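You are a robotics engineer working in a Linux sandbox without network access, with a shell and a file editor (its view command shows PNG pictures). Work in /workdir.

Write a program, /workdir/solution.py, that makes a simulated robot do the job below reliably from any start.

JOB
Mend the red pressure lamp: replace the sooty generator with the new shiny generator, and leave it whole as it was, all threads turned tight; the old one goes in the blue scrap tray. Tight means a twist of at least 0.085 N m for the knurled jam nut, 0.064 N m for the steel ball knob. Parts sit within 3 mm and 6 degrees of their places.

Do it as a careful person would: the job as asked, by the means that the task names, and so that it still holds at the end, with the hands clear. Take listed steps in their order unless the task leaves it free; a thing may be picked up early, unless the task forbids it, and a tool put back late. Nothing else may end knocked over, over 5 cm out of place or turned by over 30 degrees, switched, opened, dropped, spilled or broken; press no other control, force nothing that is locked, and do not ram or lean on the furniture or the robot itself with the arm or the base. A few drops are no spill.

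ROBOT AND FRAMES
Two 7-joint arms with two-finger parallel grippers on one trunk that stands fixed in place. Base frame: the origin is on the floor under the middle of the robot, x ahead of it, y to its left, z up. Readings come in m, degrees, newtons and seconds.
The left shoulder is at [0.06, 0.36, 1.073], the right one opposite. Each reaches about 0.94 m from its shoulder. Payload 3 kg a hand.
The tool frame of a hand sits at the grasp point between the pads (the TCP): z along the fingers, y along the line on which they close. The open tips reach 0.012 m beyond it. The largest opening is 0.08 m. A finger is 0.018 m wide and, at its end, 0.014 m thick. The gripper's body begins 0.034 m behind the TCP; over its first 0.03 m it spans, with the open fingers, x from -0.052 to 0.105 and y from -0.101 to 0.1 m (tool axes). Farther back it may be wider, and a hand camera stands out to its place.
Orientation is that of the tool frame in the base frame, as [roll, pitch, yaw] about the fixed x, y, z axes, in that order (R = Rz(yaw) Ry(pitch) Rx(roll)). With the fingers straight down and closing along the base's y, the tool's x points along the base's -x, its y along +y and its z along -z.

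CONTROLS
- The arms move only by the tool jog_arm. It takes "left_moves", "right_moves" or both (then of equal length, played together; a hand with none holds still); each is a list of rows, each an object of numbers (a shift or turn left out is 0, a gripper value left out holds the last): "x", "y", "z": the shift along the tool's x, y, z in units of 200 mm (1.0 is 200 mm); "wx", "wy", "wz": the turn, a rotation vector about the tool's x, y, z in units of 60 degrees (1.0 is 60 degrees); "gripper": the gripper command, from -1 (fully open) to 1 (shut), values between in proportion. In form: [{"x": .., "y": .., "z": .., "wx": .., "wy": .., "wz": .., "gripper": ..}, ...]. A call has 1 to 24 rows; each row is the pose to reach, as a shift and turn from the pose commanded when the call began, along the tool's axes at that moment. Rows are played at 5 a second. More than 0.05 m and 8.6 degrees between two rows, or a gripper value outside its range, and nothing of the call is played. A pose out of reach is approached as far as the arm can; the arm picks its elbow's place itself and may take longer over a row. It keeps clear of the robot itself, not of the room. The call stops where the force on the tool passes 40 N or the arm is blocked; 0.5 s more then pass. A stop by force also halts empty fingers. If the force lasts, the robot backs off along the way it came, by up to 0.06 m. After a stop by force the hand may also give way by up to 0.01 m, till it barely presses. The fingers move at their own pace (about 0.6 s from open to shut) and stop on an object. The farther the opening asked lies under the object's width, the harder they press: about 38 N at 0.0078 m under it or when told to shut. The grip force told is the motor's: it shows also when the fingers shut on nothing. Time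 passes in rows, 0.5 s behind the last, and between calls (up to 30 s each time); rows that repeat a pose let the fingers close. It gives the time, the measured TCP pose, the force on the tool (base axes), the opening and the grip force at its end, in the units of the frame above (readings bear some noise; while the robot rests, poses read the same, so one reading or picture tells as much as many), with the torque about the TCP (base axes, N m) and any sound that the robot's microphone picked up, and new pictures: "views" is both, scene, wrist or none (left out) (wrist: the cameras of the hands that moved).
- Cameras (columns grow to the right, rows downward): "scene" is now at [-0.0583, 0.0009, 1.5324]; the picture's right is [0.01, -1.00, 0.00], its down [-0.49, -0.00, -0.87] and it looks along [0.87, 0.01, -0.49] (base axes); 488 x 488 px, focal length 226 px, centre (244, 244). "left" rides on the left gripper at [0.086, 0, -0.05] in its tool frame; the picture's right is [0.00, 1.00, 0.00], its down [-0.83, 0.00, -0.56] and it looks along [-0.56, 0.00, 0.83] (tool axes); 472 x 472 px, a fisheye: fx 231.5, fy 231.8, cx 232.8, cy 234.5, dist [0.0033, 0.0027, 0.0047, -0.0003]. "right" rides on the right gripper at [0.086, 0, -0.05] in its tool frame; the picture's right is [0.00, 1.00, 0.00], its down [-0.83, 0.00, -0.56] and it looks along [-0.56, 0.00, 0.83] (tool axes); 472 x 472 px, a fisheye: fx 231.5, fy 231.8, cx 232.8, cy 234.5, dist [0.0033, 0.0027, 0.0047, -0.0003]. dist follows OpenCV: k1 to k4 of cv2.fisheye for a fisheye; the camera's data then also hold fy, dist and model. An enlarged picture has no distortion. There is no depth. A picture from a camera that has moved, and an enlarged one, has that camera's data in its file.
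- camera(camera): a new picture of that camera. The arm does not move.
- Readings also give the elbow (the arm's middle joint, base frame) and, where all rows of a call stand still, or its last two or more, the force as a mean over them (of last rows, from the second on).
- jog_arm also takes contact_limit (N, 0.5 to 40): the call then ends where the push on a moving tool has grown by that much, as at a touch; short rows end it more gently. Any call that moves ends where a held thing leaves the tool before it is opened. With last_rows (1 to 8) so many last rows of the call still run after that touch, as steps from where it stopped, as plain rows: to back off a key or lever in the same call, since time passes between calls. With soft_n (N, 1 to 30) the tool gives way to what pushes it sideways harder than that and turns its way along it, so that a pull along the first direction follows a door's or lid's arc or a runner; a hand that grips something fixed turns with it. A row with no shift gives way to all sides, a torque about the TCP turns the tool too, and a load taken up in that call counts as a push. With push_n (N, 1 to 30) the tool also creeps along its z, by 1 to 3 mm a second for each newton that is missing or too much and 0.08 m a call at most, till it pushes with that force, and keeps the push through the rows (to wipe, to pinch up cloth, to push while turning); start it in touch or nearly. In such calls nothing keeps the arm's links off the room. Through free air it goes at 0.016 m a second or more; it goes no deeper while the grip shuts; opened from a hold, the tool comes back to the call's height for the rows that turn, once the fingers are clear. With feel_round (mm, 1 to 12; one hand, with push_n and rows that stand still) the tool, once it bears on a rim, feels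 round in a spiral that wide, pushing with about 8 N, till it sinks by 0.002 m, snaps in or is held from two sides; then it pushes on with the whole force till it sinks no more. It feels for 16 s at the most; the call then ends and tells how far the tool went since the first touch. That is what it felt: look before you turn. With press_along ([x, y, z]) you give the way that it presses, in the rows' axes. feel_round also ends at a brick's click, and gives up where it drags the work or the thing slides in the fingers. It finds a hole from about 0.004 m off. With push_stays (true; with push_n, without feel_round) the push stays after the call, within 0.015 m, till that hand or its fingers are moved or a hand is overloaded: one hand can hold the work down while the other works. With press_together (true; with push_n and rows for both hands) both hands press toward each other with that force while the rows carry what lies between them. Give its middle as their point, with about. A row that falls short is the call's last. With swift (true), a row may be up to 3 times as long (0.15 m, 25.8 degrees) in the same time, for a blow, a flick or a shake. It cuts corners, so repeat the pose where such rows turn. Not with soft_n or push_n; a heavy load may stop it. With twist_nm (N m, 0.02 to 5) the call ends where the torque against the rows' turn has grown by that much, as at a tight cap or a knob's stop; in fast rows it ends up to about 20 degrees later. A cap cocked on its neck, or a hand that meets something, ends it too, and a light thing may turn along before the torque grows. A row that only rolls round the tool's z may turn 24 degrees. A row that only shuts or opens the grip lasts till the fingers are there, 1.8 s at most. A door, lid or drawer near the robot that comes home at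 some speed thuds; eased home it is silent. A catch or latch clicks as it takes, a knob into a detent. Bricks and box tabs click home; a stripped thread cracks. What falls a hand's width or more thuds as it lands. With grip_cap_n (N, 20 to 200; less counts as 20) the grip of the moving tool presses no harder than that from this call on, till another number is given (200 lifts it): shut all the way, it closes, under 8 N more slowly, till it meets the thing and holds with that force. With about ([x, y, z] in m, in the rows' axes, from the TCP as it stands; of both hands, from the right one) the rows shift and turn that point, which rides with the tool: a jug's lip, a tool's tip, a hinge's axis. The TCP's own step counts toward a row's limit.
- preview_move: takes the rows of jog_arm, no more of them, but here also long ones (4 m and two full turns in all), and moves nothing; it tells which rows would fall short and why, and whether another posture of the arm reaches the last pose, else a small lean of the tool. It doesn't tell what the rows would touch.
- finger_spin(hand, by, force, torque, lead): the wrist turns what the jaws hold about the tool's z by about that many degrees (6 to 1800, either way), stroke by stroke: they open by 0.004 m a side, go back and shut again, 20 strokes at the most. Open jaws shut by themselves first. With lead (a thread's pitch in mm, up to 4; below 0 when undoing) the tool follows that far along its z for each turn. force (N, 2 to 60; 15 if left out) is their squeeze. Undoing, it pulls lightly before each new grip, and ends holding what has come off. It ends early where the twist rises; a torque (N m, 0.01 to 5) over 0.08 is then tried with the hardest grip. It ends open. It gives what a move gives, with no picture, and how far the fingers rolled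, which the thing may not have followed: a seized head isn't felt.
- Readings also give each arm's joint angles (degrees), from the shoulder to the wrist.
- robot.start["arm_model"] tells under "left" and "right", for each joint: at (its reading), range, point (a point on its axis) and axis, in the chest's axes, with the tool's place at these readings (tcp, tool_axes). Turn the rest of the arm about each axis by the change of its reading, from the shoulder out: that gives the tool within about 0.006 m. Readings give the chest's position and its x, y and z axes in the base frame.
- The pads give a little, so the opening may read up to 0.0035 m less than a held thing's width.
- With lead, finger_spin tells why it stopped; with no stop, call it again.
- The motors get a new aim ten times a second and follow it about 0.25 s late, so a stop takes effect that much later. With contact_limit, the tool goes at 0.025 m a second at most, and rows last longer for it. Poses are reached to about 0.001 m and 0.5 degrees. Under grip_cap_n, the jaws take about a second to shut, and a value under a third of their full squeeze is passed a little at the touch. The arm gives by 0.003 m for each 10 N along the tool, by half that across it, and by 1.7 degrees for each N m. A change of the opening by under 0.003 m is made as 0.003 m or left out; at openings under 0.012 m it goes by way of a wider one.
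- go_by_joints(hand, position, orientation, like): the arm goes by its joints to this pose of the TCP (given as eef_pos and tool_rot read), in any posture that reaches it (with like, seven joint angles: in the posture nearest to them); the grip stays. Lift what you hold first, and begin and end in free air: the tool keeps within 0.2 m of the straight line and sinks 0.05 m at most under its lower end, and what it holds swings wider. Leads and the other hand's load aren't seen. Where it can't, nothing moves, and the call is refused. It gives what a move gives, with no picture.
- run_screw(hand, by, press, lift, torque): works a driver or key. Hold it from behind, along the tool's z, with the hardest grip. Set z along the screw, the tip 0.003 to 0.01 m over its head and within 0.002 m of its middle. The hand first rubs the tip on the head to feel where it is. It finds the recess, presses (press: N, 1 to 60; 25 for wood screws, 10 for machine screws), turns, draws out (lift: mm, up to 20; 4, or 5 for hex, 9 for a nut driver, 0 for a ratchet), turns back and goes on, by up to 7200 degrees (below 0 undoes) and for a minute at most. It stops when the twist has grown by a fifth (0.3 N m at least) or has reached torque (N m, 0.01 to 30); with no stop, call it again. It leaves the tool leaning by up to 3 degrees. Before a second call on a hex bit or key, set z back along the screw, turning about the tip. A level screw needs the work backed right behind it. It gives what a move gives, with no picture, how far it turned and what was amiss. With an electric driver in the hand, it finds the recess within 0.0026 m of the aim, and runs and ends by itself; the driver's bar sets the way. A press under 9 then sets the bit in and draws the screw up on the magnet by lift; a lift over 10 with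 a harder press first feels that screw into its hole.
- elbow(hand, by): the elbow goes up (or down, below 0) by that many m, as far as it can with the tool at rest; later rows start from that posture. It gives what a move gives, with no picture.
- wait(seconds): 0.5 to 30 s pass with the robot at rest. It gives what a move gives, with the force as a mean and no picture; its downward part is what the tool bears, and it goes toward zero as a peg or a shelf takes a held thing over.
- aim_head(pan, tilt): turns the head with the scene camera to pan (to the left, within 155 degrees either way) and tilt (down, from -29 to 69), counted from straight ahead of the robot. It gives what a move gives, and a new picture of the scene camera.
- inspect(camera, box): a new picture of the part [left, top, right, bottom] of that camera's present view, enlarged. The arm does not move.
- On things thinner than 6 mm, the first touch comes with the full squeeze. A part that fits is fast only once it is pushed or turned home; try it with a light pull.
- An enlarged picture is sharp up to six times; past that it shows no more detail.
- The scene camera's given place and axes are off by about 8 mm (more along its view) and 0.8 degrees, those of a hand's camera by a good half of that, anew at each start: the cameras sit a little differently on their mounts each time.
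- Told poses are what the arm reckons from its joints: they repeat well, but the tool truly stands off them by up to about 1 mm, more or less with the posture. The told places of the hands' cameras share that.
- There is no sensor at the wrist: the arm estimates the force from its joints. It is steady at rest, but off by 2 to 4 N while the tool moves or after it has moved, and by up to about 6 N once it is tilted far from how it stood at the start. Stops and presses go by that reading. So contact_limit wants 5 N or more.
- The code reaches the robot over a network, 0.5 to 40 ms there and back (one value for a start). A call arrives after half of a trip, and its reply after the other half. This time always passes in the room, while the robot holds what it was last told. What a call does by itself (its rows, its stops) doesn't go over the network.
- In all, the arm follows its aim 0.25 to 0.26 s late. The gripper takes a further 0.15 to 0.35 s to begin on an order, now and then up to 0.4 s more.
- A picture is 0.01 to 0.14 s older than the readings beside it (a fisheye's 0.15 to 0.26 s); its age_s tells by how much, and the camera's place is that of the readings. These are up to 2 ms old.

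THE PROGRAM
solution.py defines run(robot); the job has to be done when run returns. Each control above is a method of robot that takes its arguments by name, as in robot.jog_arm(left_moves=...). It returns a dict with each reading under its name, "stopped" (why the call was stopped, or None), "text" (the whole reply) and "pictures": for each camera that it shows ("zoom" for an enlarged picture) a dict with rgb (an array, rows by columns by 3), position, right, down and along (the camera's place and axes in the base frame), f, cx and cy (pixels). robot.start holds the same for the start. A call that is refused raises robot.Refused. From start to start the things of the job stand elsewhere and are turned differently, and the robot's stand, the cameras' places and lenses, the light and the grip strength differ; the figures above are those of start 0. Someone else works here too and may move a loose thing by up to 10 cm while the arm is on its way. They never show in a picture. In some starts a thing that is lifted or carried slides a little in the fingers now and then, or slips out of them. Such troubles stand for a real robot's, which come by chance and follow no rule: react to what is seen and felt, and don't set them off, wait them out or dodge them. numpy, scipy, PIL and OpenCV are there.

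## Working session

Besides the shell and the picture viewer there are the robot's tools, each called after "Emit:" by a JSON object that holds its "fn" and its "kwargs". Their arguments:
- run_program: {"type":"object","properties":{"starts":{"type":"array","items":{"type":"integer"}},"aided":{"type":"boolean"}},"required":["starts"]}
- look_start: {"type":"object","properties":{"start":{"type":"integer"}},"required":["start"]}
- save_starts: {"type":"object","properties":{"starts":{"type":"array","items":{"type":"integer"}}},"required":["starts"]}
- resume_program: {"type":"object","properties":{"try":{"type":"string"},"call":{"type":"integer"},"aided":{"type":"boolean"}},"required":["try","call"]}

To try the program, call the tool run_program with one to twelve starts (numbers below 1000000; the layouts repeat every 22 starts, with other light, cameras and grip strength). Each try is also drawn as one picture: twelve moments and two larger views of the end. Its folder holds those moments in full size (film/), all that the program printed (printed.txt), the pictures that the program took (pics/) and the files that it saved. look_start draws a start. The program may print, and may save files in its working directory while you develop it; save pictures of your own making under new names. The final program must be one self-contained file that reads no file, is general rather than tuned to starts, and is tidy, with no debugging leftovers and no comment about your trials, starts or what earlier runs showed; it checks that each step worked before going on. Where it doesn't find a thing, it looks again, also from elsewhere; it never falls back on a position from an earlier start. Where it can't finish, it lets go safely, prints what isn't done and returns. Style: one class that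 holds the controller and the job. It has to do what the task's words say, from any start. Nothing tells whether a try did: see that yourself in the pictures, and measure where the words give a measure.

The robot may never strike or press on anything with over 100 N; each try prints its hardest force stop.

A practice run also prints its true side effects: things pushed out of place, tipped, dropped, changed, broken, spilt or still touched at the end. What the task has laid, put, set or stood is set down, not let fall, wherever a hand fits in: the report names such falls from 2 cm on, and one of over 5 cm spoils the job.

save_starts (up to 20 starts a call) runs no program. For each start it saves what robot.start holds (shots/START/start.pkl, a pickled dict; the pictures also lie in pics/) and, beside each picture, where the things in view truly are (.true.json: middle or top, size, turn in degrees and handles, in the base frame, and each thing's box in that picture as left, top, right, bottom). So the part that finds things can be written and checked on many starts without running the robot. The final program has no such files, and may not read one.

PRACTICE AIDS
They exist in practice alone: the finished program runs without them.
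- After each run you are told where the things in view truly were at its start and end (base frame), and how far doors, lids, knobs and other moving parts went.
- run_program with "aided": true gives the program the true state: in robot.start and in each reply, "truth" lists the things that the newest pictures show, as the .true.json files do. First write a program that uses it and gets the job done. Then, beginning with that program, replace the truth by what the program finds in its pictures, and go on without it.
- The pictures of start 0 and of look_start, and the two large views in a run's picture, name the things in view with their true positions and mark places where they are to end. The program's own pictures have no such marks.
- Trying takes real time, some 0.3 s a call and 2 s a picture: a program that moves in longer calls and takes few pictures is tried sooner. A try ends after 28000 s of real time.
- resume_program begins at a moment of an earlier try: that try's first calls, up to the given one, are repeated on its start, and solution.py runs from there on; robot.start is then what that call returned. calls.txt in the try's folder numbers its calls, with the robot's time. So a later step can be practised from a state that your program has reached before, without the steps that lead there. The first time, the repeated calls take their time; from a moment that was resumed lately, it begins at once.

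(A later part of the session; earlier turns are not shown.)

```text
575 set steel ball knob dz -0.5 t 1026.3 [0.7522, 0.1572, 1.1126] F [1.0, 0.8, 0.3] op 0.0245 24.9 q [14, 33, 3, 65, -2, 82, 17]
576 spin 1080.0 t 1092.7 [0.7525, 0.1575, 1.1106] F [-0.5, 1.0, 0.6] op 0.0386 0.0 q [-1, 36, 27, 65, -16, 83, -157]
577 spin 930.0 t 1156.2 [0.7524, 0.1576, 1.1089] F [0.5, 1.0, 2.4] op 0.0384 0.0 q [-4, 36, 32, 66, -18, 82, -186]
      !! stopped 578 the twist at the wrist rose to the torque asked for
578 spin 136.0 t 1181.7 [0.7527, 0.1579, 1.108] F [-0.2, -0.1, 1.9] op 0.0382 0.1 q [4, 34, 19, 66, -11, 81, -102]
   CHANGED 580 steel ball knob [np.float64(0.7528), np.float64(0.15720000000000003), np.float64(1.1095000000000004)] -> [0.752, 0.158, 1.103] -90.0 -87.0 0
       steel ball knob [0.752, 0.158, 1.103] -87.0 0 [1.092, 1.115] foot-tcp [ -0.7   0.1 -15.9]

start 6: the program ran to its end; ended at 668 s after 350 calls; force stops 1, the hardest at 40 N; side effects: none; picture: runs/039_start6/film.png
truly, at the start (base frame, m): shiny generator middle [0.595, -0.075, 0.877], turned -90.0 degrees; preheater cup middle [0.628, 0.06, 0.984], turned -90.0 degrees; dusty glass globe middle [0.655, 0.06, 0.995], turned -90.0 degrees; red enamel hood middle [0.655, 0.06, 1.064], turned -90.0 degrees; knurled jam nut middle [0.628, 0.06, 0.963], turned -90.0 degrees; tarnished burner middle [0.642, 0.06, 1.024], turned -90.0 degrees; steel ball knob middle [0.655, 0.06, 1.103], turned -90.0 degrees; scrap top [0.589, -0.163, 0.836], turned -94.0 degrees
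truly, at the end (base frame, m): shiny generator middle [0.632, 0.053, 0.989], turned -86.0 degrees; preheater cup middle [0.684, 0.062, 0.954], turned -80.0 degrees; dusty glass globe middle [0.711, 0.219, 0.882], turned -97.0 degrees; red enamel hood middle [0.609, 0.281, 0.858], turned -115.0 degrees; knurled jam nut middle [0.629, 0.157, 0.847], turned 38.0 degrees; tarnished burner middle [0.697, 0.22, 0.914], turned -91.0 degrees; steel ball knob middle [0.641, 0.191, 0.843], turned 179.0 degrees; sooty generator middle [0.593, -0.161, 0.84], turned -2.0 degrees; scrap top [0.591, -0.163, 0.836], turned -95.0 degrees; red lamp fount middle [0.657, 0.058, 0.896], turned -79.0 degrees; repair board middle [0.655, 0.06, 0.833], turned -90.0 degrees; filler cap middle [0.863, 0.097, 0.968], turned -90.0 degrees; blue scrap tray middle [0.591, -0.163, 0.843], turned -95.0 degrees; pressure lantern middle [0.94, 0.1, 1.052], turned -90.0 degrees; plywood work stand middle [0.95, 0.081, 0.852], turned -84.0 degrees; looped generator tube middle [0.93, 0.096, 1.069], turned -90.0 degrees
truly, parts that move: lantern bail turns from 0 (shut) to 160 (open) degrees: -0 at the start, -0 to -0 on the way, -0 at the end; left mantle holder turns from 0 (shut) to 8 (open) degrees: 0 at the start, 0 to 0 on the way, 0 at the end; generator jam nut turns from 0 (shut) to 1440 (open) degrees: 0 at the start, 0 to 0 on the way, 0 at the end; fuel valve wheel turns from 0 (shut) to 180 (open) degrees: 0 at the start, 0 to 0 on the way, 0 at the end; right mantle holder turns from 0 (shut) to 8 (open) degrees: -0 at the start, -0 to -0 on the way, -0 at the end; pump plunger slides from 0 (shut) to 90 (open) mm: 0 at the start, 0 to 0 on the way, 0 at the end; lighter trigger slides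 from 0 (shut) to 9 (open) mm: -0 at the start, -0 to -0 on the way, -0 at the end
 6.0 0
       shiny generator [0.627, 0.06, 1.022] -90.0 0 [0.982, 1.063] foot-tcp [  0.2   0.1 -60.2]
331 held t 647.4 [0.6268, 0.0599, 1.0422] F [-0.9, -0.1, 0.5] op 0.0055 31.4 q [30, 18, -3, 99, 1, 64, 87]
       shiny generator [0.626, 0.06, 1.008] -90.0 0 [0.968, 1.049] foot-tcp [ -0.1   0.  -59.9]
335 held t 650.0 [0.6261, 0.06, 1.0279] F [-0.2, -0.9, 1.2] op 0.0055 31.9 q [30, 18, -3, 101, 1, 61, 87]
337 set shiny generator dz 1.0 t 653.3 [0.6262, 0.0599, 1.0089] F [1.0, -0.1, 2.4] op 0.0055 32.4 q [30, 19, -3, 102, 1, 59, 87]
   CHANGED 346 knurled jam nut [0.565, 0.171, 0.847] -> [0.629, 0.157, 0.847] 40.0 38.0 0
       knurled jam nut [0.629, 0.157, 0.847] 38.0 0 [0.832, 0.862] foot-tcp [ 64.2 -14.6 -73.9]
MOVED knurled jam nut [ 0.064 -0.014  0.   ]
      !! stopped 347 stopped in row 2 (left hand): the force on the tool passed its limit at 40 N (the readings are from after the stop); the commanded pose is now the measured one
time_s: 667.5
left_eef_pos: [0.6135, 0.1606, 0.888]
left_tool_rot: [-180.0, -44.9, -0.2]
left_ft_force: [-3.5, -0.6, 4.9]
left_moment: [-0.13, 0.17, 0.14]
left_opening: 0.0343
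left_gripper_force: 0.1
left_joint angles: [8.8, 19.5, 8.4, 125.6, -122.7, 16.3, -46.2]
left_elbow: [0.2381, 0.3199, 1.3439]
right_eef_pos: [0.5002, -0.3003, 1.1501]
right_tool_rot: [-180.0, 30.0, -139.9]
right_ft_force: [1.0, -0.8, 1.3]
right_moment: [-0.01, -0.05, 0.17]
right_opening: 0.0199
right_gripper_force: 0.1
right_joint angles: [-47.1, -44.7, 40.0, 143.3, 57.6, 64.6, -74.1]
right_elbow: [-0.0221, -0.194, 1.3418]
left joints allow a turn about the tool's z of: [220.0, -220.0]
chest position: [-0.0, -0.0, 1.0728]
chest axes: [[1.0, 0.0, 0.0001], [0.0, 1.0, 0.0], [-0.0001, 0.0, 1.0]]
stops so far: 1, the hardest at 40 N
stopped in row 2 (left hand): the force on the tool passed its limit at 40 N (the readings are from after the stop); the commanded pose is now the measured one
TROUBLE stopped: stopped in row 2 (left hand): the force on the tool passed its limit at 40 N (the readings are from after the stop); the commanded pose is now the measured one
347 end t 667.5 [0.6135, 0.1606, 0.888] F [-3.5, -0.6, 4.9] op 0.0343 0.1 q [9, 20, 8, 126, -123, 16, -46]
347 end t 667.5 [0.5002, -0.3003, 1.1501] F [1.0, -0.8, 1.3] op 0.0199 0.1 q [-47, -45, 40, 143, 58, 65, -74]
   CHANGED 348 shiny generator [0.626, 0.06, 0.989] -> [0.631, 0.053, 0.989] -90.0 -86.0 2
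   CHANGED 348 red lamp fount [0.653, 0.063, 0.896] -> [0.657, 0.058, 0.896] -84.0 -79.0 0

start 8: the program ran to its end; ended at 1181 s after 583 calls; force stops 0; side effects: none; picture: runs/039_start8/film.png
truly, at the start (base frame, m): shiny generator middle [0.595, -0.125, 0.877], turned -90.0 degrees; preheater cup middle [0.628, 0.01, 0.984], turned -90.0 degrees; dusty glass globe middle [0.655, 0.01, 0.995], turned -90.0 degrees; red enamel hood middle [0.655, 0.01, 1.064], turned -90.0 degrees; knurled jam nut middle [0.628, 0.01, 0.963], turned -90.0 degrees; steel ball knob middle [0.655, 0.01, 1.103], turned -90.0 degrees; scrap top [0.639, -0.212, 0.836], turned 155.0 degrees; red lamp fount middle [0.654, 0.01, 0.896], turned -90.0 degrees; lantern mantle middle [0.951, 0.074, 1.089], turned -90.0 degrees; looped generator tube middle [0.93, 0.046, 1.069], turned -90.0 degrees
truly, at the end (base frame, m): preheater cup middle [0.628, 0.013, 0.984], turned -102.0 degrees; dusty glass globe middle [0.654, 0.007, 0.995], turned -97.0 degrees; red enamel hood middle [0.655, 0.007, 1.064], turned -104.0 degrees; knurled jam nut middle [0.628, 0.013, 0.963], turned 88.0 degrees; tarnished burner middle [0.642, 0.01, 1.024], turned -103.0 degrees; steel ball knob middle [0.655, 0.007, 1.103], turned 76.0 degrees; sooty generator middle [0.643, -0.209, 0.84], turned 53.0 degrees; scrap top [0.64, -0.212, 0.836], turned 155.0 degrees; blue scrap tray middle [0.64, -0.212, 0.843], turned 155.0 degrees; red lamp fount middle [0.654, 0.007, 0.896], turned -103.0 degrees; repair board middle [0.655, 0.01, 0.833], turned -90.0 degrees; filler cap middle [0.863, 0.047, 0.968], turned -90.0 degrees
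truly, parts that move: fuel valve wheel turns from 0 (shut) to 180 (open) degrees: 0 at the start, 0 to 0 on the way, 0 at the end; lantern bail turns from 0 (shut) to 160 (open) degrees: -0 at the start, -0 to -0 on the way, -0 at the end; left mantle holder turns from 0 (shut) to 8 (open) degrees: 0 at the start, 0 to 0 on the way, 0 at the end; generator jam nut turns from 0 (shut) to 1440 (open) degrees: 0 at the start, 0 to 0 on the way, 0 at the end; right mantle holder turns from 0 (shut) to 8 (open) degrees: -0 at the start, -0 to -0 on the way, -0 at the end; pump plunger slides from 0 (shut) to 90 (open) mm: 0 at the start, 0 to 0 on the way, 0 at the end; lighter trigger slides from 0 (shut) to 9 (open) mm: -0 at the start, -0 to -0 on the way, -0 at the end
37] F [0.4, -2.1, 0.2] op 0.0041 36.2 q [20, 10, 18, 111, -58, 52, -82]
NO CONTACT
526 set dusty glass globe dz -0.8 t 966.3 [0.6304, 0.0477, 1.0429] F [1.8, -2.2, 3.6] op 0.0041 35.8 q [20, 13, 17, 113, -63, 50, -76]
       red enamel hood [0.609, 0.23, 0.858] -116.0 0 [0.832, 0.885] foot-tcp [ -0.2   0.1 -89.5]
539 grip red enamel hood t 982.5 [0.609, 0.2302, 0.8757] F [0.0, -1.1, 0.9] op 0.0573 21.3 q [6, 20, 7, 124, -4, 36, -54]
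       lamp [0.654 0.007 0.832] -13.0 0
       red enamel hood [0.655, 0.007, 1.143] -104.0 0 [1.116, 1.169] foot-tcp [  0.9  -0.3 -43.9]
546 held t 990.5 [0.6541, 0.0073, 1.1599] F [0.3, 0.4, -0.5] op 0.0573 21.7 q [20, 26, 15, 70, -7, 84, -24]
       red enamel hood [0.655, 0.007, 1.094] -104.0 0 [1.068, 1.121] foot-tcp [  1.3   0.  -43.5]
550 held t 994.7 [0.6537, 0.007, 1.1115] F [0.7, -0.3, -0.5] op 0.0573 21.4 q [19, 26, 15, 78, -7, 77, -24]
NO CONTACT
552 set red enamel hood dz 0.2 t 998.2 [0.6524, 0.0064, 1.0817] F [1.5, -0.5, 3.7] op 0.0573 21.3 q [19, 26, 15, 81, -7, 74, -23]
       steel ball knob [0.641, 0.14, 0.843] -15.0 0 [0.832, 0.855] foot-tcp [  0.5   0.  -55.3]
564 grip steel ball knob t 1010.8 [0.6416, 0.14, 0.8474] F [0.2, -0.3, 1.5] op 0.0241 21.4 q [8, 31, 13, 111, -10, 39, -62]
       lamp [0.654 0.007 0.832] -13.0 0
       steel ball knob [0.656, 0.007, 1.133] 76.0 1 [1.121, 1.145] foot-tcp [  1.5   0.7 -15.9]
570 held t 1019.3 [0.6545, 0.0063, 1.1369] F [0.2, -0.7, 0.4] op 0.0241 21.5 q [23, 26, 10, 73, -5, 81, 33]
       steel ball knob [0.654, 0.007, 1.123] 76.0 1 [1.111, 1.134] foot-tcp [  1.5   0.5 -15.4]
574 held t 1021.8 [0.6525, 0.0065, 1.1264] F [0.6, -0.7, -0.2] op 0.0241 21.0 q [23, 26, 10, 75, -4, 80, 33]
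576 set steel ball knob dz -0.2 t 1024.8 [0.6527, 0.0061, 1.1132] F [1.8, -1.6, 1.7] op 0.0241 21.5 q [23, 26, 10, 77, -5, 77, 33]
577 spin 1080.0 t 1089.2 [0.6541, 0.0061, 1.1106] F [0.6, -1.4, 1.5] op 0.0381 0.2 q [6, 28, 32, 78, -15, 77, -142]
578 spin 950.0 t 1152.0 [0.6538, 0.0063, 1.1101] F [1.0, -1.6, 1.2] op 0.0381 0.0 q [1, 29, 39, 79, -18, 77, -190]
      !! stopped 579 the twist at the wrist rose to the torque asked for
579 spin 111.0 t 1177.1 [0.6535, 0.0052, 1.1097] F [1.7, -0.4, 1.4] op 0.0377 0.1 q [13, 26, 23, 78, -10, 76, -85]
   CHANGED 581 steel ball knob [np.float64(0.6542), np.float64(0.006600000000000001), np.float64(1.1098000000000001)] -> [0.655, 0.007, 1.103] 76.0 76.0 0
       steel ball knob [0.655, 0.007, 1.103] 76.0 0 [1.092, 1.115] foot-tcp [  1.5   1.8 -17.7]

start 9: the program ran to its end; ended at 1185 s after 582 calls; force stops 0; side effects: none; picture: runs/039_start9/film.png
truly, at the start (base frame, m): shiny generator middle [0.695, 0.025, 0.877], turned -90.0 degrees; preheater cup middle [0.728, 0.16, 0.984], turned -90.0 degrees; dusty glass globe middle [0.755, 0.16, 0.995], turned -90.0 degrees; red enamel hood middle [0.755, 0.16, 1.064], turned -90.0 degrees; knurled jam nut middle [0.728, 0.16, 0.963], turned -90.0 degrees; tarnished burner middle [0.742, 0.16, 1.024], turned -90.0 degrees; steel ball knob middle [0.755, 0.16, 1.103], turned -90.0 degrees; scrap top [0.81, -0.045, 0.836], turned -90.0 degrees
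truly, at the end (base frame, m): preheater cup middle [0.723, 0.158, 0.984], turned -88.0 degrees; dusty glass globe middle [0.749, 0.16, 0.995], turned -83.0 degrees; red enamel hood middle [0.749, 0.159, 1.064], turned -88.0 degrees; knurled jam nut middle [0.723, 0.158, 0.963], turned 103.0 degrees; tarnished burner middle [0.737, 0.159, 1.024], turned -89.0 degrees; steel ball knob middle [0.75, 0.159, 1.103], turned 37.0 degrees; sooty generator middle [0.805, -0.044, 0.84], turned 1.0 degrees; scrap top [0.801, -0.045, 0.836], turned -90.0 degrees; red lamp fount middle [0.749, 0.159, 0.896], turned -88.0 degrees; repair board middle [0.755, 0.16, 0.833], turned -90.0 degrees; filler cap middle [0.963, 0.197, 0.968], turned -90.0 degrees
truly, parts that move: lantern bail turns from 0 (shut) to 160 (open) degrees: -0 at the start, -0 to -0 on the way, -0 at the end; left mantle holder turns from 0 (shut) to 8 (open) degrees: 0 at the start, 0 to 0 on the way, 0 at the end; generator jam nut turns from 0 (shut) to 1440 (open) degrees: 0 at the start, 0 to 0 on the way, 0 at the end; right mantle holder turns from 0 (shut) to 8 (open) degrees: -0 at the start, -0 to -0 on the way, -0 at the end; fuel valve wheel turns from 0 (shut) to 180 (open) degrees: 0 at the start, 0 to 0 on the way, 0 at the end; pump plunger slides from 0 (shut) to 90 (open) mm: 0 at the start, 0 to 0 on the way, 0 at the end; lighter trigger slides from 0 (shut) to 9 (open) mm: -0 at the start, -0 to -0 on the way, -0 at the end
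.3 [0.7157, 0.1929, 1.0941] F [1.8, -0.4, -1.9] op 0.0041 36.8 q [14, 14, 8, 105, -56, 53, -84]
NO CONTACT
525 set dusty glass globe dz -0.1 t 959.9 [0.7159, 0.1923, 1.043] F [2.1, 1.0, 2.4] op 0.0041 36.9 q [14, 17, 8, 107, -59, 50, -78]
       red enamel hood [0.708, 0.38, 0.858] -115.0 0 [0.832, 0.885] foot-tcp [  0.9   0.5 -89. ]
538 grip red enamel hood t 975.1 [0.7087, 0.3802, 0.8762] F [1.0, -0.4, -0.7] op 0.0575 22.0 q [-4, 31, 2, 105, -2, 44, -71]
       lamp [0.749 0.159 0.832] 2.0 0
       red enamel hood [0.748, 0.159, 1.142] -88.0 0 [1.115, 1.169] foot-tcp [ -0.1  -0.1 -45. ]
545 held t 983.1 [0.7481, 0.1591, 1.16] F [0.1, -1.6, -1.5] op 0.0575 21.5 q [12, 33, 6, 58, -4, 89, -25]
       red enamel hood [0.749, 0.159, 1.096] -88.0 0 [1.069, 1.123] foot-tcp [  0.4   0.4 -44.8]
549 held t 987.3 [0.7486, 0.1586, 1.1138] F [0.4, -0.1, -1.1] op 0.0575 21.4 q [12, 32, 6, 68, -4, 80, -25]
NO CONTACT
551 set red enamel hood dz -0.5 t 990.6 [0.749, 0.1585, 1.0823] F [1.1, 0.4, 1.0] op 0.0575 21.2 q [12, 32, 6, 71, -4, 77, -25]
       steel ball knob [0.74, 0.291, 0.843] 166.0 0 [0.832, 0.855] foot-tcp [  0.2  -1.  -54.9]
563 grip steel ball knob t 1002.9 [0.7397, 0.2906, 0.8471] F [0.2, -0.1, -0.9] op 0.0239 22.0 q [0, 40, 7, 95, -6, 46, -80]
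       lamp [0.749 0.159 0.832] 2.0 0
       steel ball knob [0.749, 0.159, 1.134] -104.0 0 [1.122, 1.146] foot-tcp [  0.5  -0.4 -15.5]
569 held t 1011.4 [0.7485, 0.1594, 1.1375] F [1.1, -0.7, -1.2] op 0.0239 21.7 q [16, 32, 0, 63, 0, 85, 16]
       steel ball knob [0.749, 0.16, 1.122] -104.0 0 [1.11, 1.134] foot-tcp [  0.2   0.1 -15.5]
573 held t 1014.0 [0.7488, 0.1599, 1.1255] F [0.3, -0.2, -0.9] op 0.0239 22.2 q [16, 32, 0, 65, 0, 83, 16]
575 set steel ball knob dz 2.7 t 1016.6 [0.7491, 0.1589, 1.1162] F [0.8, 0.0, -0.4] op 0.0239 22.3 q [16, 32, 0, 66, 0, 81, 17]
576 spin 1080.0 t 1081.3 [0.7503, 0.1593, 1.1142] F [-0.4, -0.2, -0.3] op 0.038 0.1 q [-1, 34, 27, 67, -16, 82, -157]
577 spin 940.0 t 1143.7 [0.7502, 0.1593, 1.1124] F [0.7, -0.9, 0.3] op 0.038 0.0 q [-5, 36, 33, 67, -18, 82, -196]
      !! stopped 578 the twist at the wrist rose to the torque asked for
578 spin 312.0 t 1180.8 [0.7492, 0.1592, 1.1118] F [0.1, -1.0, -0.4] op 0.0377 0.1 q [0, 33, 24, 68, -13, 80, -138]
   CHANGED 580 steel ball knob [np.float64(0.7493), np.float64(0.15900000000000003), np.float64(1.1127)] -> [0.75, 0.159, 1.103] -104.0 37.0 0
       steel ball knob [0.75, 0.159, 1.103] 37.0 0 [1.092, 1.115] foot-tcp [  0.8  -0.2 -19.8]

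start 10: the program ran to its end; ended at 1019 s after 570 calls; force stops 0; side effects: none; picture: runs/039_start10/film.png
truly, at the start (base frame, m): shiny generator middle [0.645, 0.025, 0.877], turned -90.0 degrees; preheater cup middle [0.678, 0.16, 0.984], turned -90.0 degrees; dusty glass globe middle [0.705, 0.16, 0.995], turned -90.0 degrees; red enamel hood middle [0.705, 0.16, 1.064], turned -90.0 degrees; knurled jam nut middle [0.678, 0.16, 0.963], turned -90.0 degrees; tarnished burner middle [0.692, 0.16, 1.024], turned -90.0 degrees; steel ball knob middle [0.705, 0.16, 1.103], turned -90.0 degrees; scrap top [0.76, -0.045, 0.836], turned -90.0 degrees
truly, at the end (base frame, m): preheater cup middle [0.682, 0.159, 0.984], turned -99.0 degrees; dusty glass globe middle [0.709, 0.155, 0.995], turned -91.0 degrees; red enamel hood middle [0.709, 0.155, 1.064], turned -94.0 degrees; knurled jam nut middle [0.682, 0.159, 0.963], turned 96.0 degrees; tarnished burner middle [0.695, 0.157, 1.024], turned -98.0 degrees; steel ball knob middle [0.69, 0.291, 0.843], turned 180.0 degrees; sooty generator middle [0.76, -0.045, 0.84], turned 2.0 degrees; scrap top [0.759, -0.045, 0.836], turned -90.0 degrees; repair board middle [0.705, 0.16, 0.833], turned -90.0 degrees; red lamp fount middle [0.708, 0.156, 0.896], turned -98.0 degrees; plywood work stand middle [1.0, 0.181, 0.852], turned -84.0 degrees; pressure lantern middle [0.99, 0.2, 1.052], turned -90.0 degrees; hard foam pad middle [1.03, 0.422, 0.84], turned -90.0 degrees; blue scrap tray middle [0.759, -0.045, 0.843], turned -90.0 degrees; looped generator tube middle [0.98, 0.196, 1.069], turned -90.0 degrees; fuel valve wheel middle [1.004, 0.123, 0.989], turned to 0.0 degrees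 (shut 0.0, open 180.0)
truly, parts that move: lantern bail turns from 0 (shut) to 160 (open) degrees: -0 at the start, -0 to -0 on the way, -0 at the end; generator jam nut turns from 0 (shut) to 1440 (open) degrees: 0 at the start, 0 to 0 on the way, 0 at the end; fuel valve wheel turns from 0 (shut) to 180 (open) degrees: 0 at the start, 0 to 0 on the way, 0 at the end; right mantle holder turns from 0 (shut) to 8 (open) degrees: -0 at the start, -0 to -0 on the way, -0 at the end; left mantle holder turns from 0 (shut) to 8 (open) degrees: 0 at the start, 0 to 0 on the way, 0 at the end; pump plunger slides from 0 (shut) to 90 (open) mm: 0 at the start, 0 to 0 on the way, 0 at the end; lighter trigger slides from 0 (shut) to 9 (open) mm: -0 at the start, -0 to -0 on the way, -0 at the end
5] -98.0 0 [1.068, 1.123] foot-tcp [  1.4  -0.2 -45.3]
555 held t 1005.1 [0.7016, 0.1592, 1.1133] F [-1.6, 0.2, -0.9] op 0.0573 20.7 q [36, 23, -23, 83, 9, 76, -41]
NO CONTACT
557 set red enamel hood dz -1.0 t 1008.6 [0.7017, 0.1587, 1.0823] F [-1.7, 2.4, 2.8] op 0.0573 20.9 q [36, 23, -22, 87, 9, 72, -41]
       steel ball knob [0.69, 0.291, 0.843] 180.0 0 [0.832, 0.855] foot-tcp [  1.3   1.2 -54.4]
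      !! stopped 567 stopped in row 1 (left hand): the arm was blocked (forearm on something outside); the commanded pose is now the measured one
time_s: 1019.4
left_eef_pos: [0.694, 0.2922, 0.86]
left_tool_rot: [179.1, 0.0, 90.2]
left_ft_force: [-0.7, 0.2, 0.0]
left_moment: [-0.06, 0.06, 0.13]
left_opening: 0.0396
left_gripper_force: 0.0
left_joint angles: [23.8, 32.3, -18.7, 108.1, 15.0, 40.9, -93.3]
left_elbow: [0.286, 0.2891, 1.2979]
right_eef_pos: [0.5013, -0.3002, 1.1495]
right_tool_rot: [179.8, 30.0, -139.8]
right_ft_force: [2.2, -0.3, -1.6]
right_moment: [0.24, -0.02, 0.13]
right_opening: 0.02
right_gripper_force: 0.1
right_joint angles: [40.5, -40.2, -34.2, 147.9, -8.8, 40.9, -26.9]
right_elbow: [-0.025, -0.4941, 1.358]
left joints allow a turn about the tool's z of: [160.0, -240.0]
the left forearm leant on something, up to 43 N
chest position: [0.0007, -0.0, 1.0731]
chest axes: [[1.0, 0.0, -0.0006], [0.0, 1.0, 0.0001], [0.0006, -0.0001, 1.0]]
head pan, tilt: [-2.8, 38.4]
hardest press of base, trunk or arm so far: 42 N
stops so far: 1
stopped in row 1 (left hand): the arm was blocked (forearm on something outside); the commanded pose is now the measured one
TROUBLE stopped: stopped in row 1 (left hand): the arm was blocked (forearm on something outside); the commanded pose is now the measured one
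567 end t 1019.4 [0.694, 0.2922, 0.86] F [-0.7, 0.2, 0.0] op 0.0396 0.0 q [24, 32, -19, 108, 15, 41, -93]
567 end t 1019.4 [0.5013, -0.3002, 1.1495] F [2.2, -0.3, -1.6] op 0.02 0.1 q [40, -40, -34, 148, -9, 41, -27]
   CHANGED 568 shiny generator [0.677, 0.163, 0.989] -> [0.682, 0.159, 0.989] -99.0 -98.0 0
   CHANGED 568 preheater cup [0.677, 0.163, 0.984] -> [0.682, 0.159, 0.984] -100.0 -99.0 0
   CHANGED 568 dusty glass globe [0.704, 0.159, 0.995] -> [0.709, 0.155, 0.995] -91.0 -91.0 0
   CHANGED 568 red enamel hood [0.703, 0.158, 1.064] -> [0.709, 0.155, 1.064] -98.0 -94.0 0
   CHANGED 568 tarnished burner [0.69, 0.161, 1.024] -> [0.695, 0.157, 1.024] -98.0 -98.0 0
   CHANGED 569 knurled jam nut [0.677, 0.163, 0.963] -> [0.682, 0.159, 0.963] 96.0 96.0 0

start 11: the program ran to its end; ended at 1165 s after 582 calls; force stops 0; side effects: none; picture: runs/039_start11/film.png
truly, at the start (base frame, m): shiny generator middle [0.695, 0.025, 0.877], turned -90.0 degrees; preheater cup middle [0.728, 0.16, 0.984], turned -90.0 degrees; dusty glass globe middle [0.755, 0.16, 0.995], turned -90.0 degrees; red enamel hood middle [0.755, 0.16, 1.064], turned -90.0 degrees; knurled jam nut middle [0.728, 0.16, 0.963], turned -90.0 degrees; tarnished burner middle [0.742, 0.16, 1.024], turned -90.0 degrees; steel ball knob middle [0.755, 0.16, 1.103], turned -90.0 degrees; scrap top [0.706, -0.051, 0.836], turned 7.0 degrees
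truly, at the end (base frame, m): preheater cup middle [0.727, 0.158, 0.984], turned -92.0 degrees; dusty glass globe middle [0.754, 0.158, 0.995], turned -86.0 degrees; red enamel hood middle [0.753, 0.157, 1.064], turned -91.0 degrees; knurled jam nut middle [0.726, 0.158, 0.963], turned 100.0 degrees; tarnished burner middle [0.74, 0.158, 1.024], turned -92.0 degrees; steel ball knob middle [0.753, 0.157, 1.103], turned -83.0 degrees; sooty generator middle [0.708, -0.052, 0.84], turned -81.0 degrees; scrap top [0.707, -0.051, 0.836], turned 7.0 degrees; red lamp fount middle [0.753, 0.157, 0.896], turned -91.0 degrees; repair board middle [0.755, 0.16, 0.833], turned -90.0 degrees; blue scrap tray middle [0.707, -0.051, 0.843], turned 7.0 degrees
truly, parts that move: lantern bail turns from 0 (shut) to 160 (open) degrees: -0 at the start, -0 to -0 on the way, -0 at the end; generator jam nut turns from 0 (shut) to 1440 (open) degrees: 0 at the start, 0 to 0 on the way, 0 at the end; fuel valve wheel turns from 0 (shut) to 180 (open) degrees: 0 at the start, 0 to 0 on the way, 0 at the end; right mantle holder turns from 0 (shut) to 8 (open) degrees: -0 at the start, -0 to -0 on the way, -0 at the end; left mantle holder turns from 0 (shut) to 8 (open) degrees: 0 at the start, 0 to 0 on the way, 0 at the end; pump plunger slides from 0 (shut) to 90 (open) mm: 0 at the start, 0 to 0 on the way, 0 at the end; lighter trigger slides from 0 (shut) to 9 (open) mm: -0 at the start, -0 to -0 on the way, -0 at the end
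eld t 949.4 [0.7229, 0.1936, 1.0911] F [-0.5, -3.0, -0.4] op 0.0042 24.4 q [13, 14, 8, 106, -56, 50, -86]
525 set dusty glass globe dz -0.2 t 954.1 [0.7229, 0.1944, 1.0419] F [-0.5, -2.8, 1.5] op 0.0042 25.0 q [14, 18, 8, 107, -61, 47, -80]
       red enamel hood [0.708, 0.38, 0.858] -115.0 0 [0.832, 0.885] foot-tcp [ -1.1  -0.1 -89. ]
538 grip red enamel hood t 968.7 [0.7078, 0.3801, 0.8757] F [-0.3, -1.7, 1.3] op 0.0574 24.4 q [-4, 31, 2, 105, -2, 44, -70]
       lamp [0.753 0.157 0.832] -1.0 0
       red enamel hood [0.752, 0.156, 1.142] -91.0 0 [1.115, 1.169] foot-tcp [ -0.1  -0.4 -44.5]
545 held t 976.8 [0.7521, 0.1564, 1.1595] F [-0.2, -1.4, 0.3] op 0.0574 24.8 q [12, 35, 7, 55, -4, 90, -28]
       red enamel hood [0.752, 0.157, 1.096] -91.0 0 [1.068, 1.123] foot-tcp [ -0.4  -0.2 -44.8]
549 held t 980.9 [0.7524, 0.1572, 1.1128] F [0.4, -1.2, 0.0] op 0.0574 24.8 q [12, 33, 6, 66, -4, 82, -28]
NO CONTACT
551 set red enamel hood dz -1.0 t 984.3 [0.7537, 0.1578, 1.0818] F [-0.1, -2.0, 3.9] op 0.0574 24.9 q [12, 33, 7, 70, -4, 77, -28]
       steel ball knob [0.741, 0.289, 0.843] 179.0 0 [0.832, 0.855] foot-tcp [ -0.5   0.2 -55.5]
563 grip steel ball knob t 996.0 [0.7416, 0.289, 0.8473] F [-0.1, -1.4, 2.8] op 0.0243 25.2 q [0, 40, 7, 94, -6, 46, -80]
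       lamp [0.753 0.157 0.832] -1.0 0
       steel ball knob [0.753, 0.156, 1.133] -91.0 0 [1.122, 1.145] foot-tcp [ -0.1  -0.6 -15. ]
569 held t 1004.4 [0.7531, 0.1566, 1.137] F [1.9, -2.0, 2.1] op 0.0243 24.6 q [16, 34, 0, 60, 0, 86, 16]
       steel ball knob [0.753, 0.158, 1.122] -91.0 0 [1.11, 1.133] foot-tcp [ -0.2  -0.6 -14.9]
573 held t 1006.9 [0.7532, 0.1586, 1.1249] F [0.9, -1.3, 1.3] op 0.0243 25.1 q [16, 33, 0, 63, 0, 83, 16]
575 set steel ball knob dz 0.0 t 1009.5 [0.754, 0.1581, 1.1129] F [1.9, -0.7, 2.5] op 0.0243 24.6 q [16, 34, 0, 64, 0, 82, 17]
576 spin 1080.0 t 1074.9 [0.7534, 0.1579, 1.1099] F [0.5, -0.8, 2.0] op 0.0384 0.0 q [0, 36, 26, 64, -16, 84, -156]
577 spin 940.0 t 1136.6 [0.7533, 0.1579, 1.1074] F [0.9, -1.5, 2.2] op 0.0384 0.1 q [-4, 37, 32, 66, -20, 83, -195]
      !! stopped 578 the twist at the wrist rose to the torque asked for
578 spin 136.0 t 1161.7 [0.7533, 0.1578, 1.1067] F [0.2, -1.2, 2.2] op 0.0384 0.0 q [4, 34, 19, 67, -11, 80, -104]
   CHANGED 580 steel ball knob [np.float64(0.7538000000000001), np.float64(0.1575), np.float64(1.11)] -> [0.753, 0.157, 1.103] -91.0 -83.0 0
       steel ball knob [0.753, 0.157, 1.103] -83.0 0 [1.092, 1.115] foot-tcp [ -0.3  -0.8 -14.8]

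start 12: the program ran to its end; ended at 1151 s after 582 calls; force stops 0; side effects: none; picture: runs/039_start12/film.png
truly, at the start (base frame, m): shiny generator middle [0.695, 0.025, 0.877], turned -90.0 degrees; preheater cup middle [0.728, 0.16, 0.984], turned -90.0 degrees; dusty glass globe middle [0.755, 0.16, 0.995], turned -90.0 degrees; red enamel hood middle [0.755, 0.16, 1.064], turned -90.0 degrees; knurled jam nut middle [0.728, 0.16, 0.963], turned -90.0 degrees; tarnished burner middle [0.742, 0.16, 1.024], turned -90.0 degrees; steel ball knob middle [0.755, 0.16, 1.103], turned -90.0 degrees; scrap top [0.693, -0.069, 0.836], turned -66.0 degrees
truly, at the end (base frame, m): preheater cup middle [0.725, 0.159, 0.984], turned -101.0 degrees; dusty glass globe middle [0.752, 0.158, 0.995], turned -86.0 degrees; red enamel hood middle [0.752, 0.159, 1.064], turned -98.0 degrees; knurled jam nut middle [0.725, 0.16, 0.963], turned 99.0 degrees; tarnished burner middle [0.739, 0.159, 1.024], turned -93.0 degrees; steel ball knob middle [0.752, 0.158, 1.103], turned -89.0 degrees; sooty generator middle [0.698, -0.066, 0.84], turned 26.0 degrees; scrap top [0.693, -0.069, 0.836], turned -66.0 degrees; red lamp fount middle [0.751, 0.158, 0.896], turned -93.0 degrees; blue scrap tray middle [0.693, -0.069, 0.843], turned -66.0 degrees; repair board middle [0.755, 0.16, 0.833], turned -90.0 degrees; filler cap middle [0.963, 0.197, 0.968], turned -90.0 degrees
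truly, parts that move: fuel valve wheel turns from 0 (shut) to 180 (open) degrees: 0 at the start, 0 to 0 on the way, 0 at the end; lantern bail turns from 0 (shut) to 160 (open) degrees: -0 at the start, -0 to -0 on the way, -0 at the end; left mantle holder turns from 0 (shut) to 8 (open) degrees: 0 at the start, 0 to 0 on the way, 0 at the end; generator jam nut turns from 0 (shut) to 1440 (open) degrees: 0 at the start, 0 to 0 on the way, 0 at the end; right mantle holder turns from 0 (shut) to 8 (open) degrees: -0 at the start, -0 to -0 on the way, -0 at the end; pump plunger slides from 0 (shut) to 90 (open) mm: 0 at the start, 0 to 0 on the way, 0 at the end; lighter trigger slides from 0 (shut) to 9 (open) mm: -0 at the start, -0 to -0 on the way, -0 at the end
523 held t 933.8 [0.7201, 0.1939, 1.0937] F [0.3, 0.2, -0.1] op 0.0042 30.3 q [11, 13, 10, 107, -57, 48, -87]
525 set dusty glass globe dz 0.2 t 938.6 [0.7209, 0.1932, 1.0429] F [2.7, -0.1, 0.6] op 0.0042 30.1 q [12, 17, 9, 108, -62, 46, -81]
       red enamel hood [0.708, 0.38, 0.858] -119.0 0 [0.832, 0.885] foot-tcp [  0.1  -0.3 -88.8]
538 grip red enamel hood t 954.6 [0.708, 0.3801, 0.8766] F [2.2, -0.4, 3.1] op 0.0572 23.6 q [-5, 31, 4, 105, -3, 44, -70]
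       lamp [0.751 0.158 0.832] -3.0 0
       red enamel hood [0.753, 0.158, 1.142] -97.0 0 [1.115, 1.169] foot-tcp [  1.4   0.1 -45.1]
545 held t 962.5 [0.7516, 0.1579, 1.1601] F [0.1, 1.2, -2.1] op 0.0572 23.5 q [12, 35, 8, 56, -5, 90, -29]
       red enamel hood [0.75, 0.158, 1.095] -97.0 1 [1.068, 1.122] foot-tcp [  0.9   0.1 -44.9]
549 held t 966.7 [0.7491, 0.1579, 1.1129] F [-0.6, 0.0, 0.2] op 0.0572 23.4 q [11, 33, 8, 66, -4, 82, -30]
NO CONTACT
551 set red enamel hood dz -0.4 t 970.1 [0.75, 0.1581, 1.0825] F [0.9, -0.6, 3.8] op 0.0572 23.7 q [11, 33, 8, 71, -5, 77, -29]
       steel ball knob [0.741, 0.289, 0.843] 178.0 0 [0.832, 0.855] foot-tcp [  0.8   0.2 -55.2]
563 grip steel ball knob t 981.8 [0.7416, 0.2881, 0.8476] F [-0.5, 0.3, 0.2] op 0.0244 24.3 q [-2, 40, 10, 95, -8, 46, -79]
       lamp [0.751 0.158 0.832] -3.0 0
       steel ball knob [0.751, 0.159, 1.134] -92.0 0 [1.122, 1.145] foot-tcp [  0.4   0.9 -15.5]
569 held t 990.4 [0.7506, 0.1581, 1.1375] F [0.5, 2.2, -0.1] op 0.0244 23.2 q [15, 33, 3, 61, -2, 86, 17]
       steel ball knob [0.75, 0.158, 1.122] -92.0 0 [1.11, 1.133] foot-tcp [ -0.2   1.2 -15.4]
573 held t 992.8 [0.7502, 0.1568, 1.1254] F [1.2, 1.0, 0.0] op 0.0244 23.8 q [15, 33, 3, 64, -2, 84, 17]
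575 set steel ball knob dz -0.2 t 995.8 [0.7519, 0.1574, 1.1132] F [0.5, 0.2, 2.5] op 0.0244 24.0 q [14, 33, 3, 65, -1, 82, 17]
576 spin 1080.0 t 1059.1 [0.7514, 0.1573, 1.1112] F [0.3, 1.1, 0.5] op 0.0385 0.1 q [-1, 36, 27, 65, -16, 83, -157]
577 spin 940.0 t 1121.4 [0.7514, 0.1575, 1.1097] F [-0.3, 0.4, 0.4] op 0.0385 0.1 q [-5, 36, 33, 67, -19, 81, -196]
      !! stopped 578 the twist at the wrist rose to the torque asked for
578 spin 135.0 t 1147.1 [0.7516, 0.1572, 1.1088] F [2.6, -1.4, 0.5] op 0.0382 0.1 q [4, 33, 19, 68, -11, 80, -104]
   CHANGED 580 steel ball knob [np.float64(0.7517), np.float64(0.15860000000000002), np.float64(1.1098)] -> [0.752, 0.158, 1.103] -92.0 -89.0 0
       steel ball knob [0.752, 0.158, 1.103] -89.0 0 [1.092, 1.115] foot-tcp [  0.4   0.8 -16.8]

start 14: the program ran to its end; ended at 1191 s after 582 calls; force stops 0; side effects: none; picture: runs/039_start14/film.png
truly, at the start (base frame, m): shiny generator middle [0.645, -0.075, 0.877], turned -90.0 degrees; preheater cup middle [0.678, 0.06, 0.984], turned -90.0 degrees; dusty glass globe middle [0.705, 0.06, 0.995], turned -90.0 degrees; red enamel hood middle [0.705, 0.06, 1.064], turned -90.0 degrees; knurled jam nut middle [0.678, 0.06, 0.963], turned -90.0 degrees; tarnished burner middle [0.692, 0.06, 1.024], turned -90.0 degrees; steel ball knob middle [0.705, 0.06, 1.103], turned -90.0 degrees; scrap top [0.76, -0.145, 0.836], turned -90.0 degrees
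truly, at the end (base frame, m): preheater cup middle [0.676, 0.062, 0.984], turned -97.0 degrees; dusty glass globe middle [0.703, 0.057, 0.995], turned -93.0 degrees; red enamel hood middle [0.703, 0.057, 1.064], turned -97.0 degrees; knurled jam nut middle [0.676, 0.061, 0.963], turned 97.0 degrees; tarnished burner middle [0.689, 0.06, 1.024], turned -97.0 degrees; steel ball knob middle [0.703, 0.058, 1.103], turned -92.0 degrees; sooty generator middle [0.759, -0.144, 0.84], turned 2.0 degrees; scrap top [0.76, -0.145, 0.836], turned -90.0 degrees; red lamp fount middle [0.702, 0.058, 0.896], turned -97.0 degrees; blue scrap tray middle [0.76, -0.145, 0.843], turned -90.0 degrees; repair board middle [0.705, 0.06, 0.833], turned -90.0 degrees; filler cap middle [0.913, 0.097, 0.968], turned -90.0 degrees
truly, parts that move: fuel valve wheel turns from 0 (shut) to 180 (open) degrees: 0 at the start, 0 to 0 on the way, 0 at the end; lantern bail turns from 0 (shut) to 160 (open) degrees: -0 at the start, -0 to -0 on the way, -0 at the end; left mantle holder turns from 0 (shut) to 8 (open) degrees: 0 at the start, 0 to 0 on the way, 0 at the end; generator jam nut turns from 0 (shut) to 1440 (open) degrees: 0 at the start, 0 to 0 on the way, 0 at the end; right mantle holder turns from 0 (shut) to 8 (open) degrees: -0 at the start, -0 to -0 on the way, -0 at the end; pump plunger slides from 0 (shut) to 90 (open) mm: 0 at the start, 0 to 0 on the way, 0 at the end; lighter trigger slides from 0 (shut) to 9 (open) mm: -0 at the start, -0 to -0 on the way, -0 at the end
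 held t 970.3 [0.6697, 0.0943, 1.0938] F [0.4, -1.0, -1.8] op 0.0043 32.0 q [19, 14, 15, 104, -56, 60, -79]
525 set dusty glass globe dz -0.4 t 974.9 [0.6709, 0.0941, 1.0434] F [0.5, -0.4, 1.3] op 0.0043 32.2 q [19, 18, 14, 106, -59, 57, -74]
       red enamel hood [0.659, 0.279, 0.858] -115.0 0 [0.832, 0.885] foot-tcp [  1.2   1.1 -88.6]
538 grip red enamel hood t 990.8 [0.6587, 0.279, 0.8757] F [1.7, -1.0, 0.6] op 0.0577 21.2 q [2, 25, 5, 115, -4, 40, -60]
       lamp [0.702 0.059 0.832] -1.0 0
       red enamel hood [0.702, 0.059, 1.143] -91.0 0 [1.116, 1.169] foot-tcp [ -0.2   0.  -44.2]
545 held t 999.0 [0.7022, 0.059, 1.1602] F [1.4, 0.4, -1.9] op 0.0577 21.8 q [18, 32, 11, 61, -6, 88, -18]
       red enamel hood [0.702, 0.059, 1.095] -91.0 0 [1.068, 1.121] foot-tcp [ -0.8   0.1 -43.8]
549 held t 1003.3 [0.7028, 0.0589, 1.1118] F [1.7, 1.5, -0.8] op 0.0577 21.0 q [17, 30, 11, 70, -6, 80, -18]
551 set red enamel hood dz 0.1 t 1007.2 [0.7027, 0.0594, 1.0819] F [1.2, 0.3, 0.6] op 0.0577 21.4 q [17, 30, 11, 75, -6, 76, -18]
       steel ball knob [0.69, 0.189, 0.843] 179.0 0 [0.832, 0.855] foot-tcp [  0.6  -0.8 -55.3]
563 grip steel ball knob t 1019.8 [0.6895, 0.1893, 0.8469] F [0.9, 0.8, -0.8] op 0.0246 21.3 q [5, 35, 12, 104, -10, 42, -68]
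       lamp [0.702 0.059 0.832] -1.0 0
       steel ball knob [0.702, 0.059, 1.134] -92.0 1 [1.123, 1.146] foot-tcp [ -0.4  -0.2 -14.6]
569 held t 1028.4 [0.7024, 0.0592, 1.1376] F [0.8, -0.1, -0.9] op 0.0246 21.3 q [20, 30, 7, 66, -3, 84, 26]
       steel ball knob [0.702, 0.059, 1.121] -92.0 0 [1.11, 1.133] foot-tcp [ -0.7   0.2 -14.7]
573 held t 1031.0 [0.7027, 0.0588, 1.1247] F [1.4, 0.1, -1.0] op 0.0246 21.6 q [20, 30, 7, 68, -3, 82, 27]
575 set steel ball knob dz 0.0 t 1033.9 [0.7034, 0.0591, 1.1127] F [2.5, -0.3, -0.5] op 0.0246 21.3 q [20, 30, 7, 70, -3, 80, 27]
576 spin 1080.0 t 1097.8 [0.7032, 0.059, 1.1084] F [0.6, -0.9, -1.1] op 0.0386 0.1 q [5, 33, 30, 70, -16, 81, -147]
577 spin 950.0 t 1160.9 [0.7025, 0.0592, 1.1047] F [1.1, -1.0, -0.6] op 0.0386 0.0 q [0, 34, 37, 71, -20, 81, -196]
      !! stopped 578 the twist at the wrist rose to the torque asked for
578 spin 111.0 t 1186.1 [0.7029, 0.0584, 1.1043] F [1.9, -0.8, 1.7] op 0.039 0.1 q [11, 31, 21, 71, -11, 79, -92]
   CHANGED 580 steel ball knob [np.float64(0.7027), np.float64(0.0593), np.float64(1.1089999999999998)] -> [0.703, 0.058, 1.103] -92.0 -92.0 0
       steel ball knob [0.703, 0.058, 1.103] -92.0 0 [1.092, 1.115] foot-tcp [  0.1  -0.4 -12.3]
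```

```bash
cd /workdir; for r in runs/039*; do echo "== $r $(stat -c %y $r/solution.py | cut -c12-19) $(stat -c %y $r/printed.txt | cut -c12-19)"; grep -E "CHANGED|MOVED|TROUBLE|!!|EARLY|SHORT|Error" $r/printed.txt | grep -v -E "pop|snap|come off|torque" | cut -c1-200; done
```

```text
== runs/039_start0 21:45:45 22:25:45
   CHANGED 312 scrap [0.81, -0.046, 0.836] -> [0.802, -0.046, 0.836] -90.0 -90.0 None
   CHANGED 312 blue scrap tray [0.81, -0.046, 0.843] -> [0.802, -0.046, 0.843] -90.0 -90.0 0
   CHANGED 451 preheater cup [0.781, 0.163, 0.954] -> [0.777, 0.157, 0.954] -87.0 -93.0 0
   CHANGED 582 steel ball knob [np.float64(0.7534), np.float64(0.1576), np.float64(1.1098000000000003)] -> [0.753, 0.157, 1.103] -90.0 -83.0 0
== runs/039_start1 21:45:44 22:20:41
   CHANGED 346 knurled jam nut [0.665, 0.319, 0.847] -> [0.725, 0.307, 0.847] 41.0 41.0 0
MOVED knurled jam nut [ 0.06  -0.012  0.   ]
348 EARLY CONTACT t 678.0 [0.7251, 0.3073, 0.879] F [-1.2, 0.9, -0.5] op 0.0344 0.1 q [20, 35, -17, 125, -9, -24, -161]
349 SHORT 0.0155 t 678.8 [0.7231, 0.3048, 0.8712] F [-9.1, 5.1, 20.7] op 0.0344 0.0 q [15, 36, -13, 125, -13, -26, -158]
351 SHORT 0.0183 t 682.8 [0.7274, 0.2948, 1.0572] F [-0.7, 1.0, -1.1] op 0.0202 27.1 q [46, 14, -42, 126, -6, 0, -165]
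   CHANGED 354 shiny generator [0.726, 0.21, 0.989] -> [0.732, 0.199, 0.989] -90.0 -86.0 0
   CHANGED 354 preheater cup [0.781, 0.215, 0.954] -> [0.784, 0.209, 0.954] -84.0 -98.0 0
   CHANGED 354 red lamp fount [0.753, 0.213, 0.896] -> [0.757, 0.205, 0.896] -84.0 -78.0 0
      !! stopped 558 stopped in row 7 (left hand): the arm was blocked; the commanded pose is now the measured one
TROUBLE stopped: stopped in row 7 (left hand): the arm was blocked; the commanded pose is now the measured one
== runs/039_start10 21:45:45 22:22:23
128 SHORT 0.0041 t 340.9 [0.6888, 0.1232, 0.9731] F [2.3, -1.8, -1.3] op 0.0 25.8 q [61, 44, -24, 83, 130, 7, -114]
      !! stopped 567 stopped in row 1 (left hand): the arm was blocked (forearm on something outside); the commanded pose is now the measured one
TROUBLE stopped: stopped in row 1 (left hand): the arm was blocked (forearm on something outside); the commanded pose is now the measured one
   CHANGED 568 shiny generator [0.677, 0.163, 0.989] -> [0.682, 0.159, 0.989] -99.0 -98.0 0
   CHANGED 568 preheater cup [0.677, 0.163, 0.984] -> [0.682, 0.159, 0.984] -100.0 -99.0 0
   CHANGED 568 dusty glass globe [0.704, 0.159, 0.995] -> [0.709, 0.155, 0.995] -91.0 -91.0 0
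   CHANGED 568 red enamel hood [0.703, 0.158, 1.064] -> [0.709, 0.155, 1.064] -98.0 -94.0 0
   CHANGED 568 tarnished burner [0.69, 0.161, 1.024] -> [0.695, 0.157, 1.024] -98.0 -98.0 0
   CHANGED 569 knurled jam nut [0.677, 0.163, 0.963] -> [0.682, 0.159, 0.963] 96.0 96.0 0
== runs/039_start11 21:47:29 22:28:47
128 SHORT 0.0040 t 337.9 [0.739, 0.1226, 0.9731] F [2.4, 0.2, -1.8] op 0.0 32.1 q [54, 50, -20, 74, 113, 7, -99]
   CHANGED 580 steel ball knob [np.float64(0.7538000000000001), np.float64(0.1575), np.float64(1.11)] -> [0.753, 0.157, 1.103] -91.0 -83.0 0
== runs/039_start12 21:47:33 22:28:47
167 SHORT 0.0044 t 382.1 [0.7812, 0.1587, 1.0728] F [-1.1, 0.1, -1.1] op 0.0356 0.1 q [15, 41, 1, 58, -1, 82, 16]
   CHANGED 449 preheater cup [0.78, 0.163, 0.954] -> [0.778, 0.157, 0.954] -87.0 -93.0 0
   CHANGED 580 steel ball knob [np.float64(0.7517), np.float64(0.15860000000000002), np.float64(1.1098)] -> [0.752, 0.158, 1.103] -92.0 -89.0 0
== runs/039_start14 21:46:33 22:25:23
   CHANGED 580 steel ball knob [np.float64(0.7027), np.float64(0.0593), np.float64(1.1089999999999998)] -> [0.703, 0.058, 1.103] -92.0 -92.0 0
== runs/039_start3 21:46:31 22:25:39
   CHANGED 449 preheater cup [0.732, 0.013, 0.954] -> [0.729, 0.005, 0.954] -86.0 -93.0 0
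   CHANGED 580 steel ball knob [np.float64(0.7027999999999999), np.float64(0.007499999999999998), np.float64(1.1093)] -> [0.702, 0.008, 1.103] -104.0 -102.0 0
== runs/039_start4 21:47:26 22:27:29
527 SHORT 0.0043 t 943.0 [0.6222, 0.143, 1.0778] F [0.2, -0.5, -2.7] op 0.0121 0.0 q [13, 4, 17, 120, -58, 53, -77]
== runs/039_start5 21:45:43 22:25:51
   CHANGED 449 preheater cup [0.78, 0.162, 0.954] -> [0.776, 0.155, 0.954] -87.0 -97.0 0
   CHANGED 580 steel ball knob [np.float64(0.7528), np.float64(0.15720000000000003), np.float64(1.1095000000000004)] -> [0.752, 0.158, 1.103] -90.0 -87.0 0
== runs/039_start6 21:47:30 22:12:18
128 SHORT 0.0043 t 332.9 [0.6387, 0.0238, 0.973] F [-0.3, -1.7, 1.5] op 0.0 24.5 q [-82, -50, 111, 114, 138, 34, -102]
   CHANGED 346 knurled jam nut [0.565, 0.171, 0.847] -> [0.629, 0.157, 0.847] 40.0 38.0 0
MOVED knurled jam nut [ 0.064 -0.014  0.   ]
      !! stopped 347 stopped in row 2 (left hand): the force on the tool passed its limit at 40 N (the readings are from after the stop); the commanded pose is now the measured one
TROUBLE stopped: stopped in row 2 (left hand): the force on the tool passed its limit at 40 N (the readings are from after the stop); the commanded pose is now the measured one
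   CHANGED 348 shiny generator [0.626, 0.06, 0.989] -> [0.631, 0.053, 0.989] -90.0 -86.0 2
   CHANGED 348 red lamp fount [0.653, 0.063, 0.896] -> [0.657, 0.058, 0.896] -84.0 -79.0 0
== runs/039_start8 21:46:31 22:26:35
   CHANGED 450 preheater cup [0.682, 0.016, 0.954] -> [0.677, 0.006, 0.954] -88.0 -102.0 0
   CHANGED 450 red lamp fount [0.655, 0.014, 0.896] -> [0.654, 0.007, 0.896] -87.0 -103.0 0
   CHANGED 581 steel ball knob [np.float64(0.6542), np.float64(0.006600000000000001), np.float64(1.1098000000000001)] -> [0.655, 0.007, 1.103] 76.0 76.0 0
== runs/039_start9 21:46:33 22:25:54
   CHANGED 312 scrap [0.81, -0.045, 0.836] -> [0.801, -0.045, 0.836] -90.0 -90.0 None
   CHANGED 312 blue scrap tray [0.81, -0.045, 0.843] -> [0.801, -0.045, 0.843] -90.0 -90.0 0
   CHANGED 580 steel ball knob [np.float64(0.7493), np.float64(0.15900000000000003), np.float64(1.1127)] -> [0.75, 0.159, 1.103] -104.0 37.0 0
```

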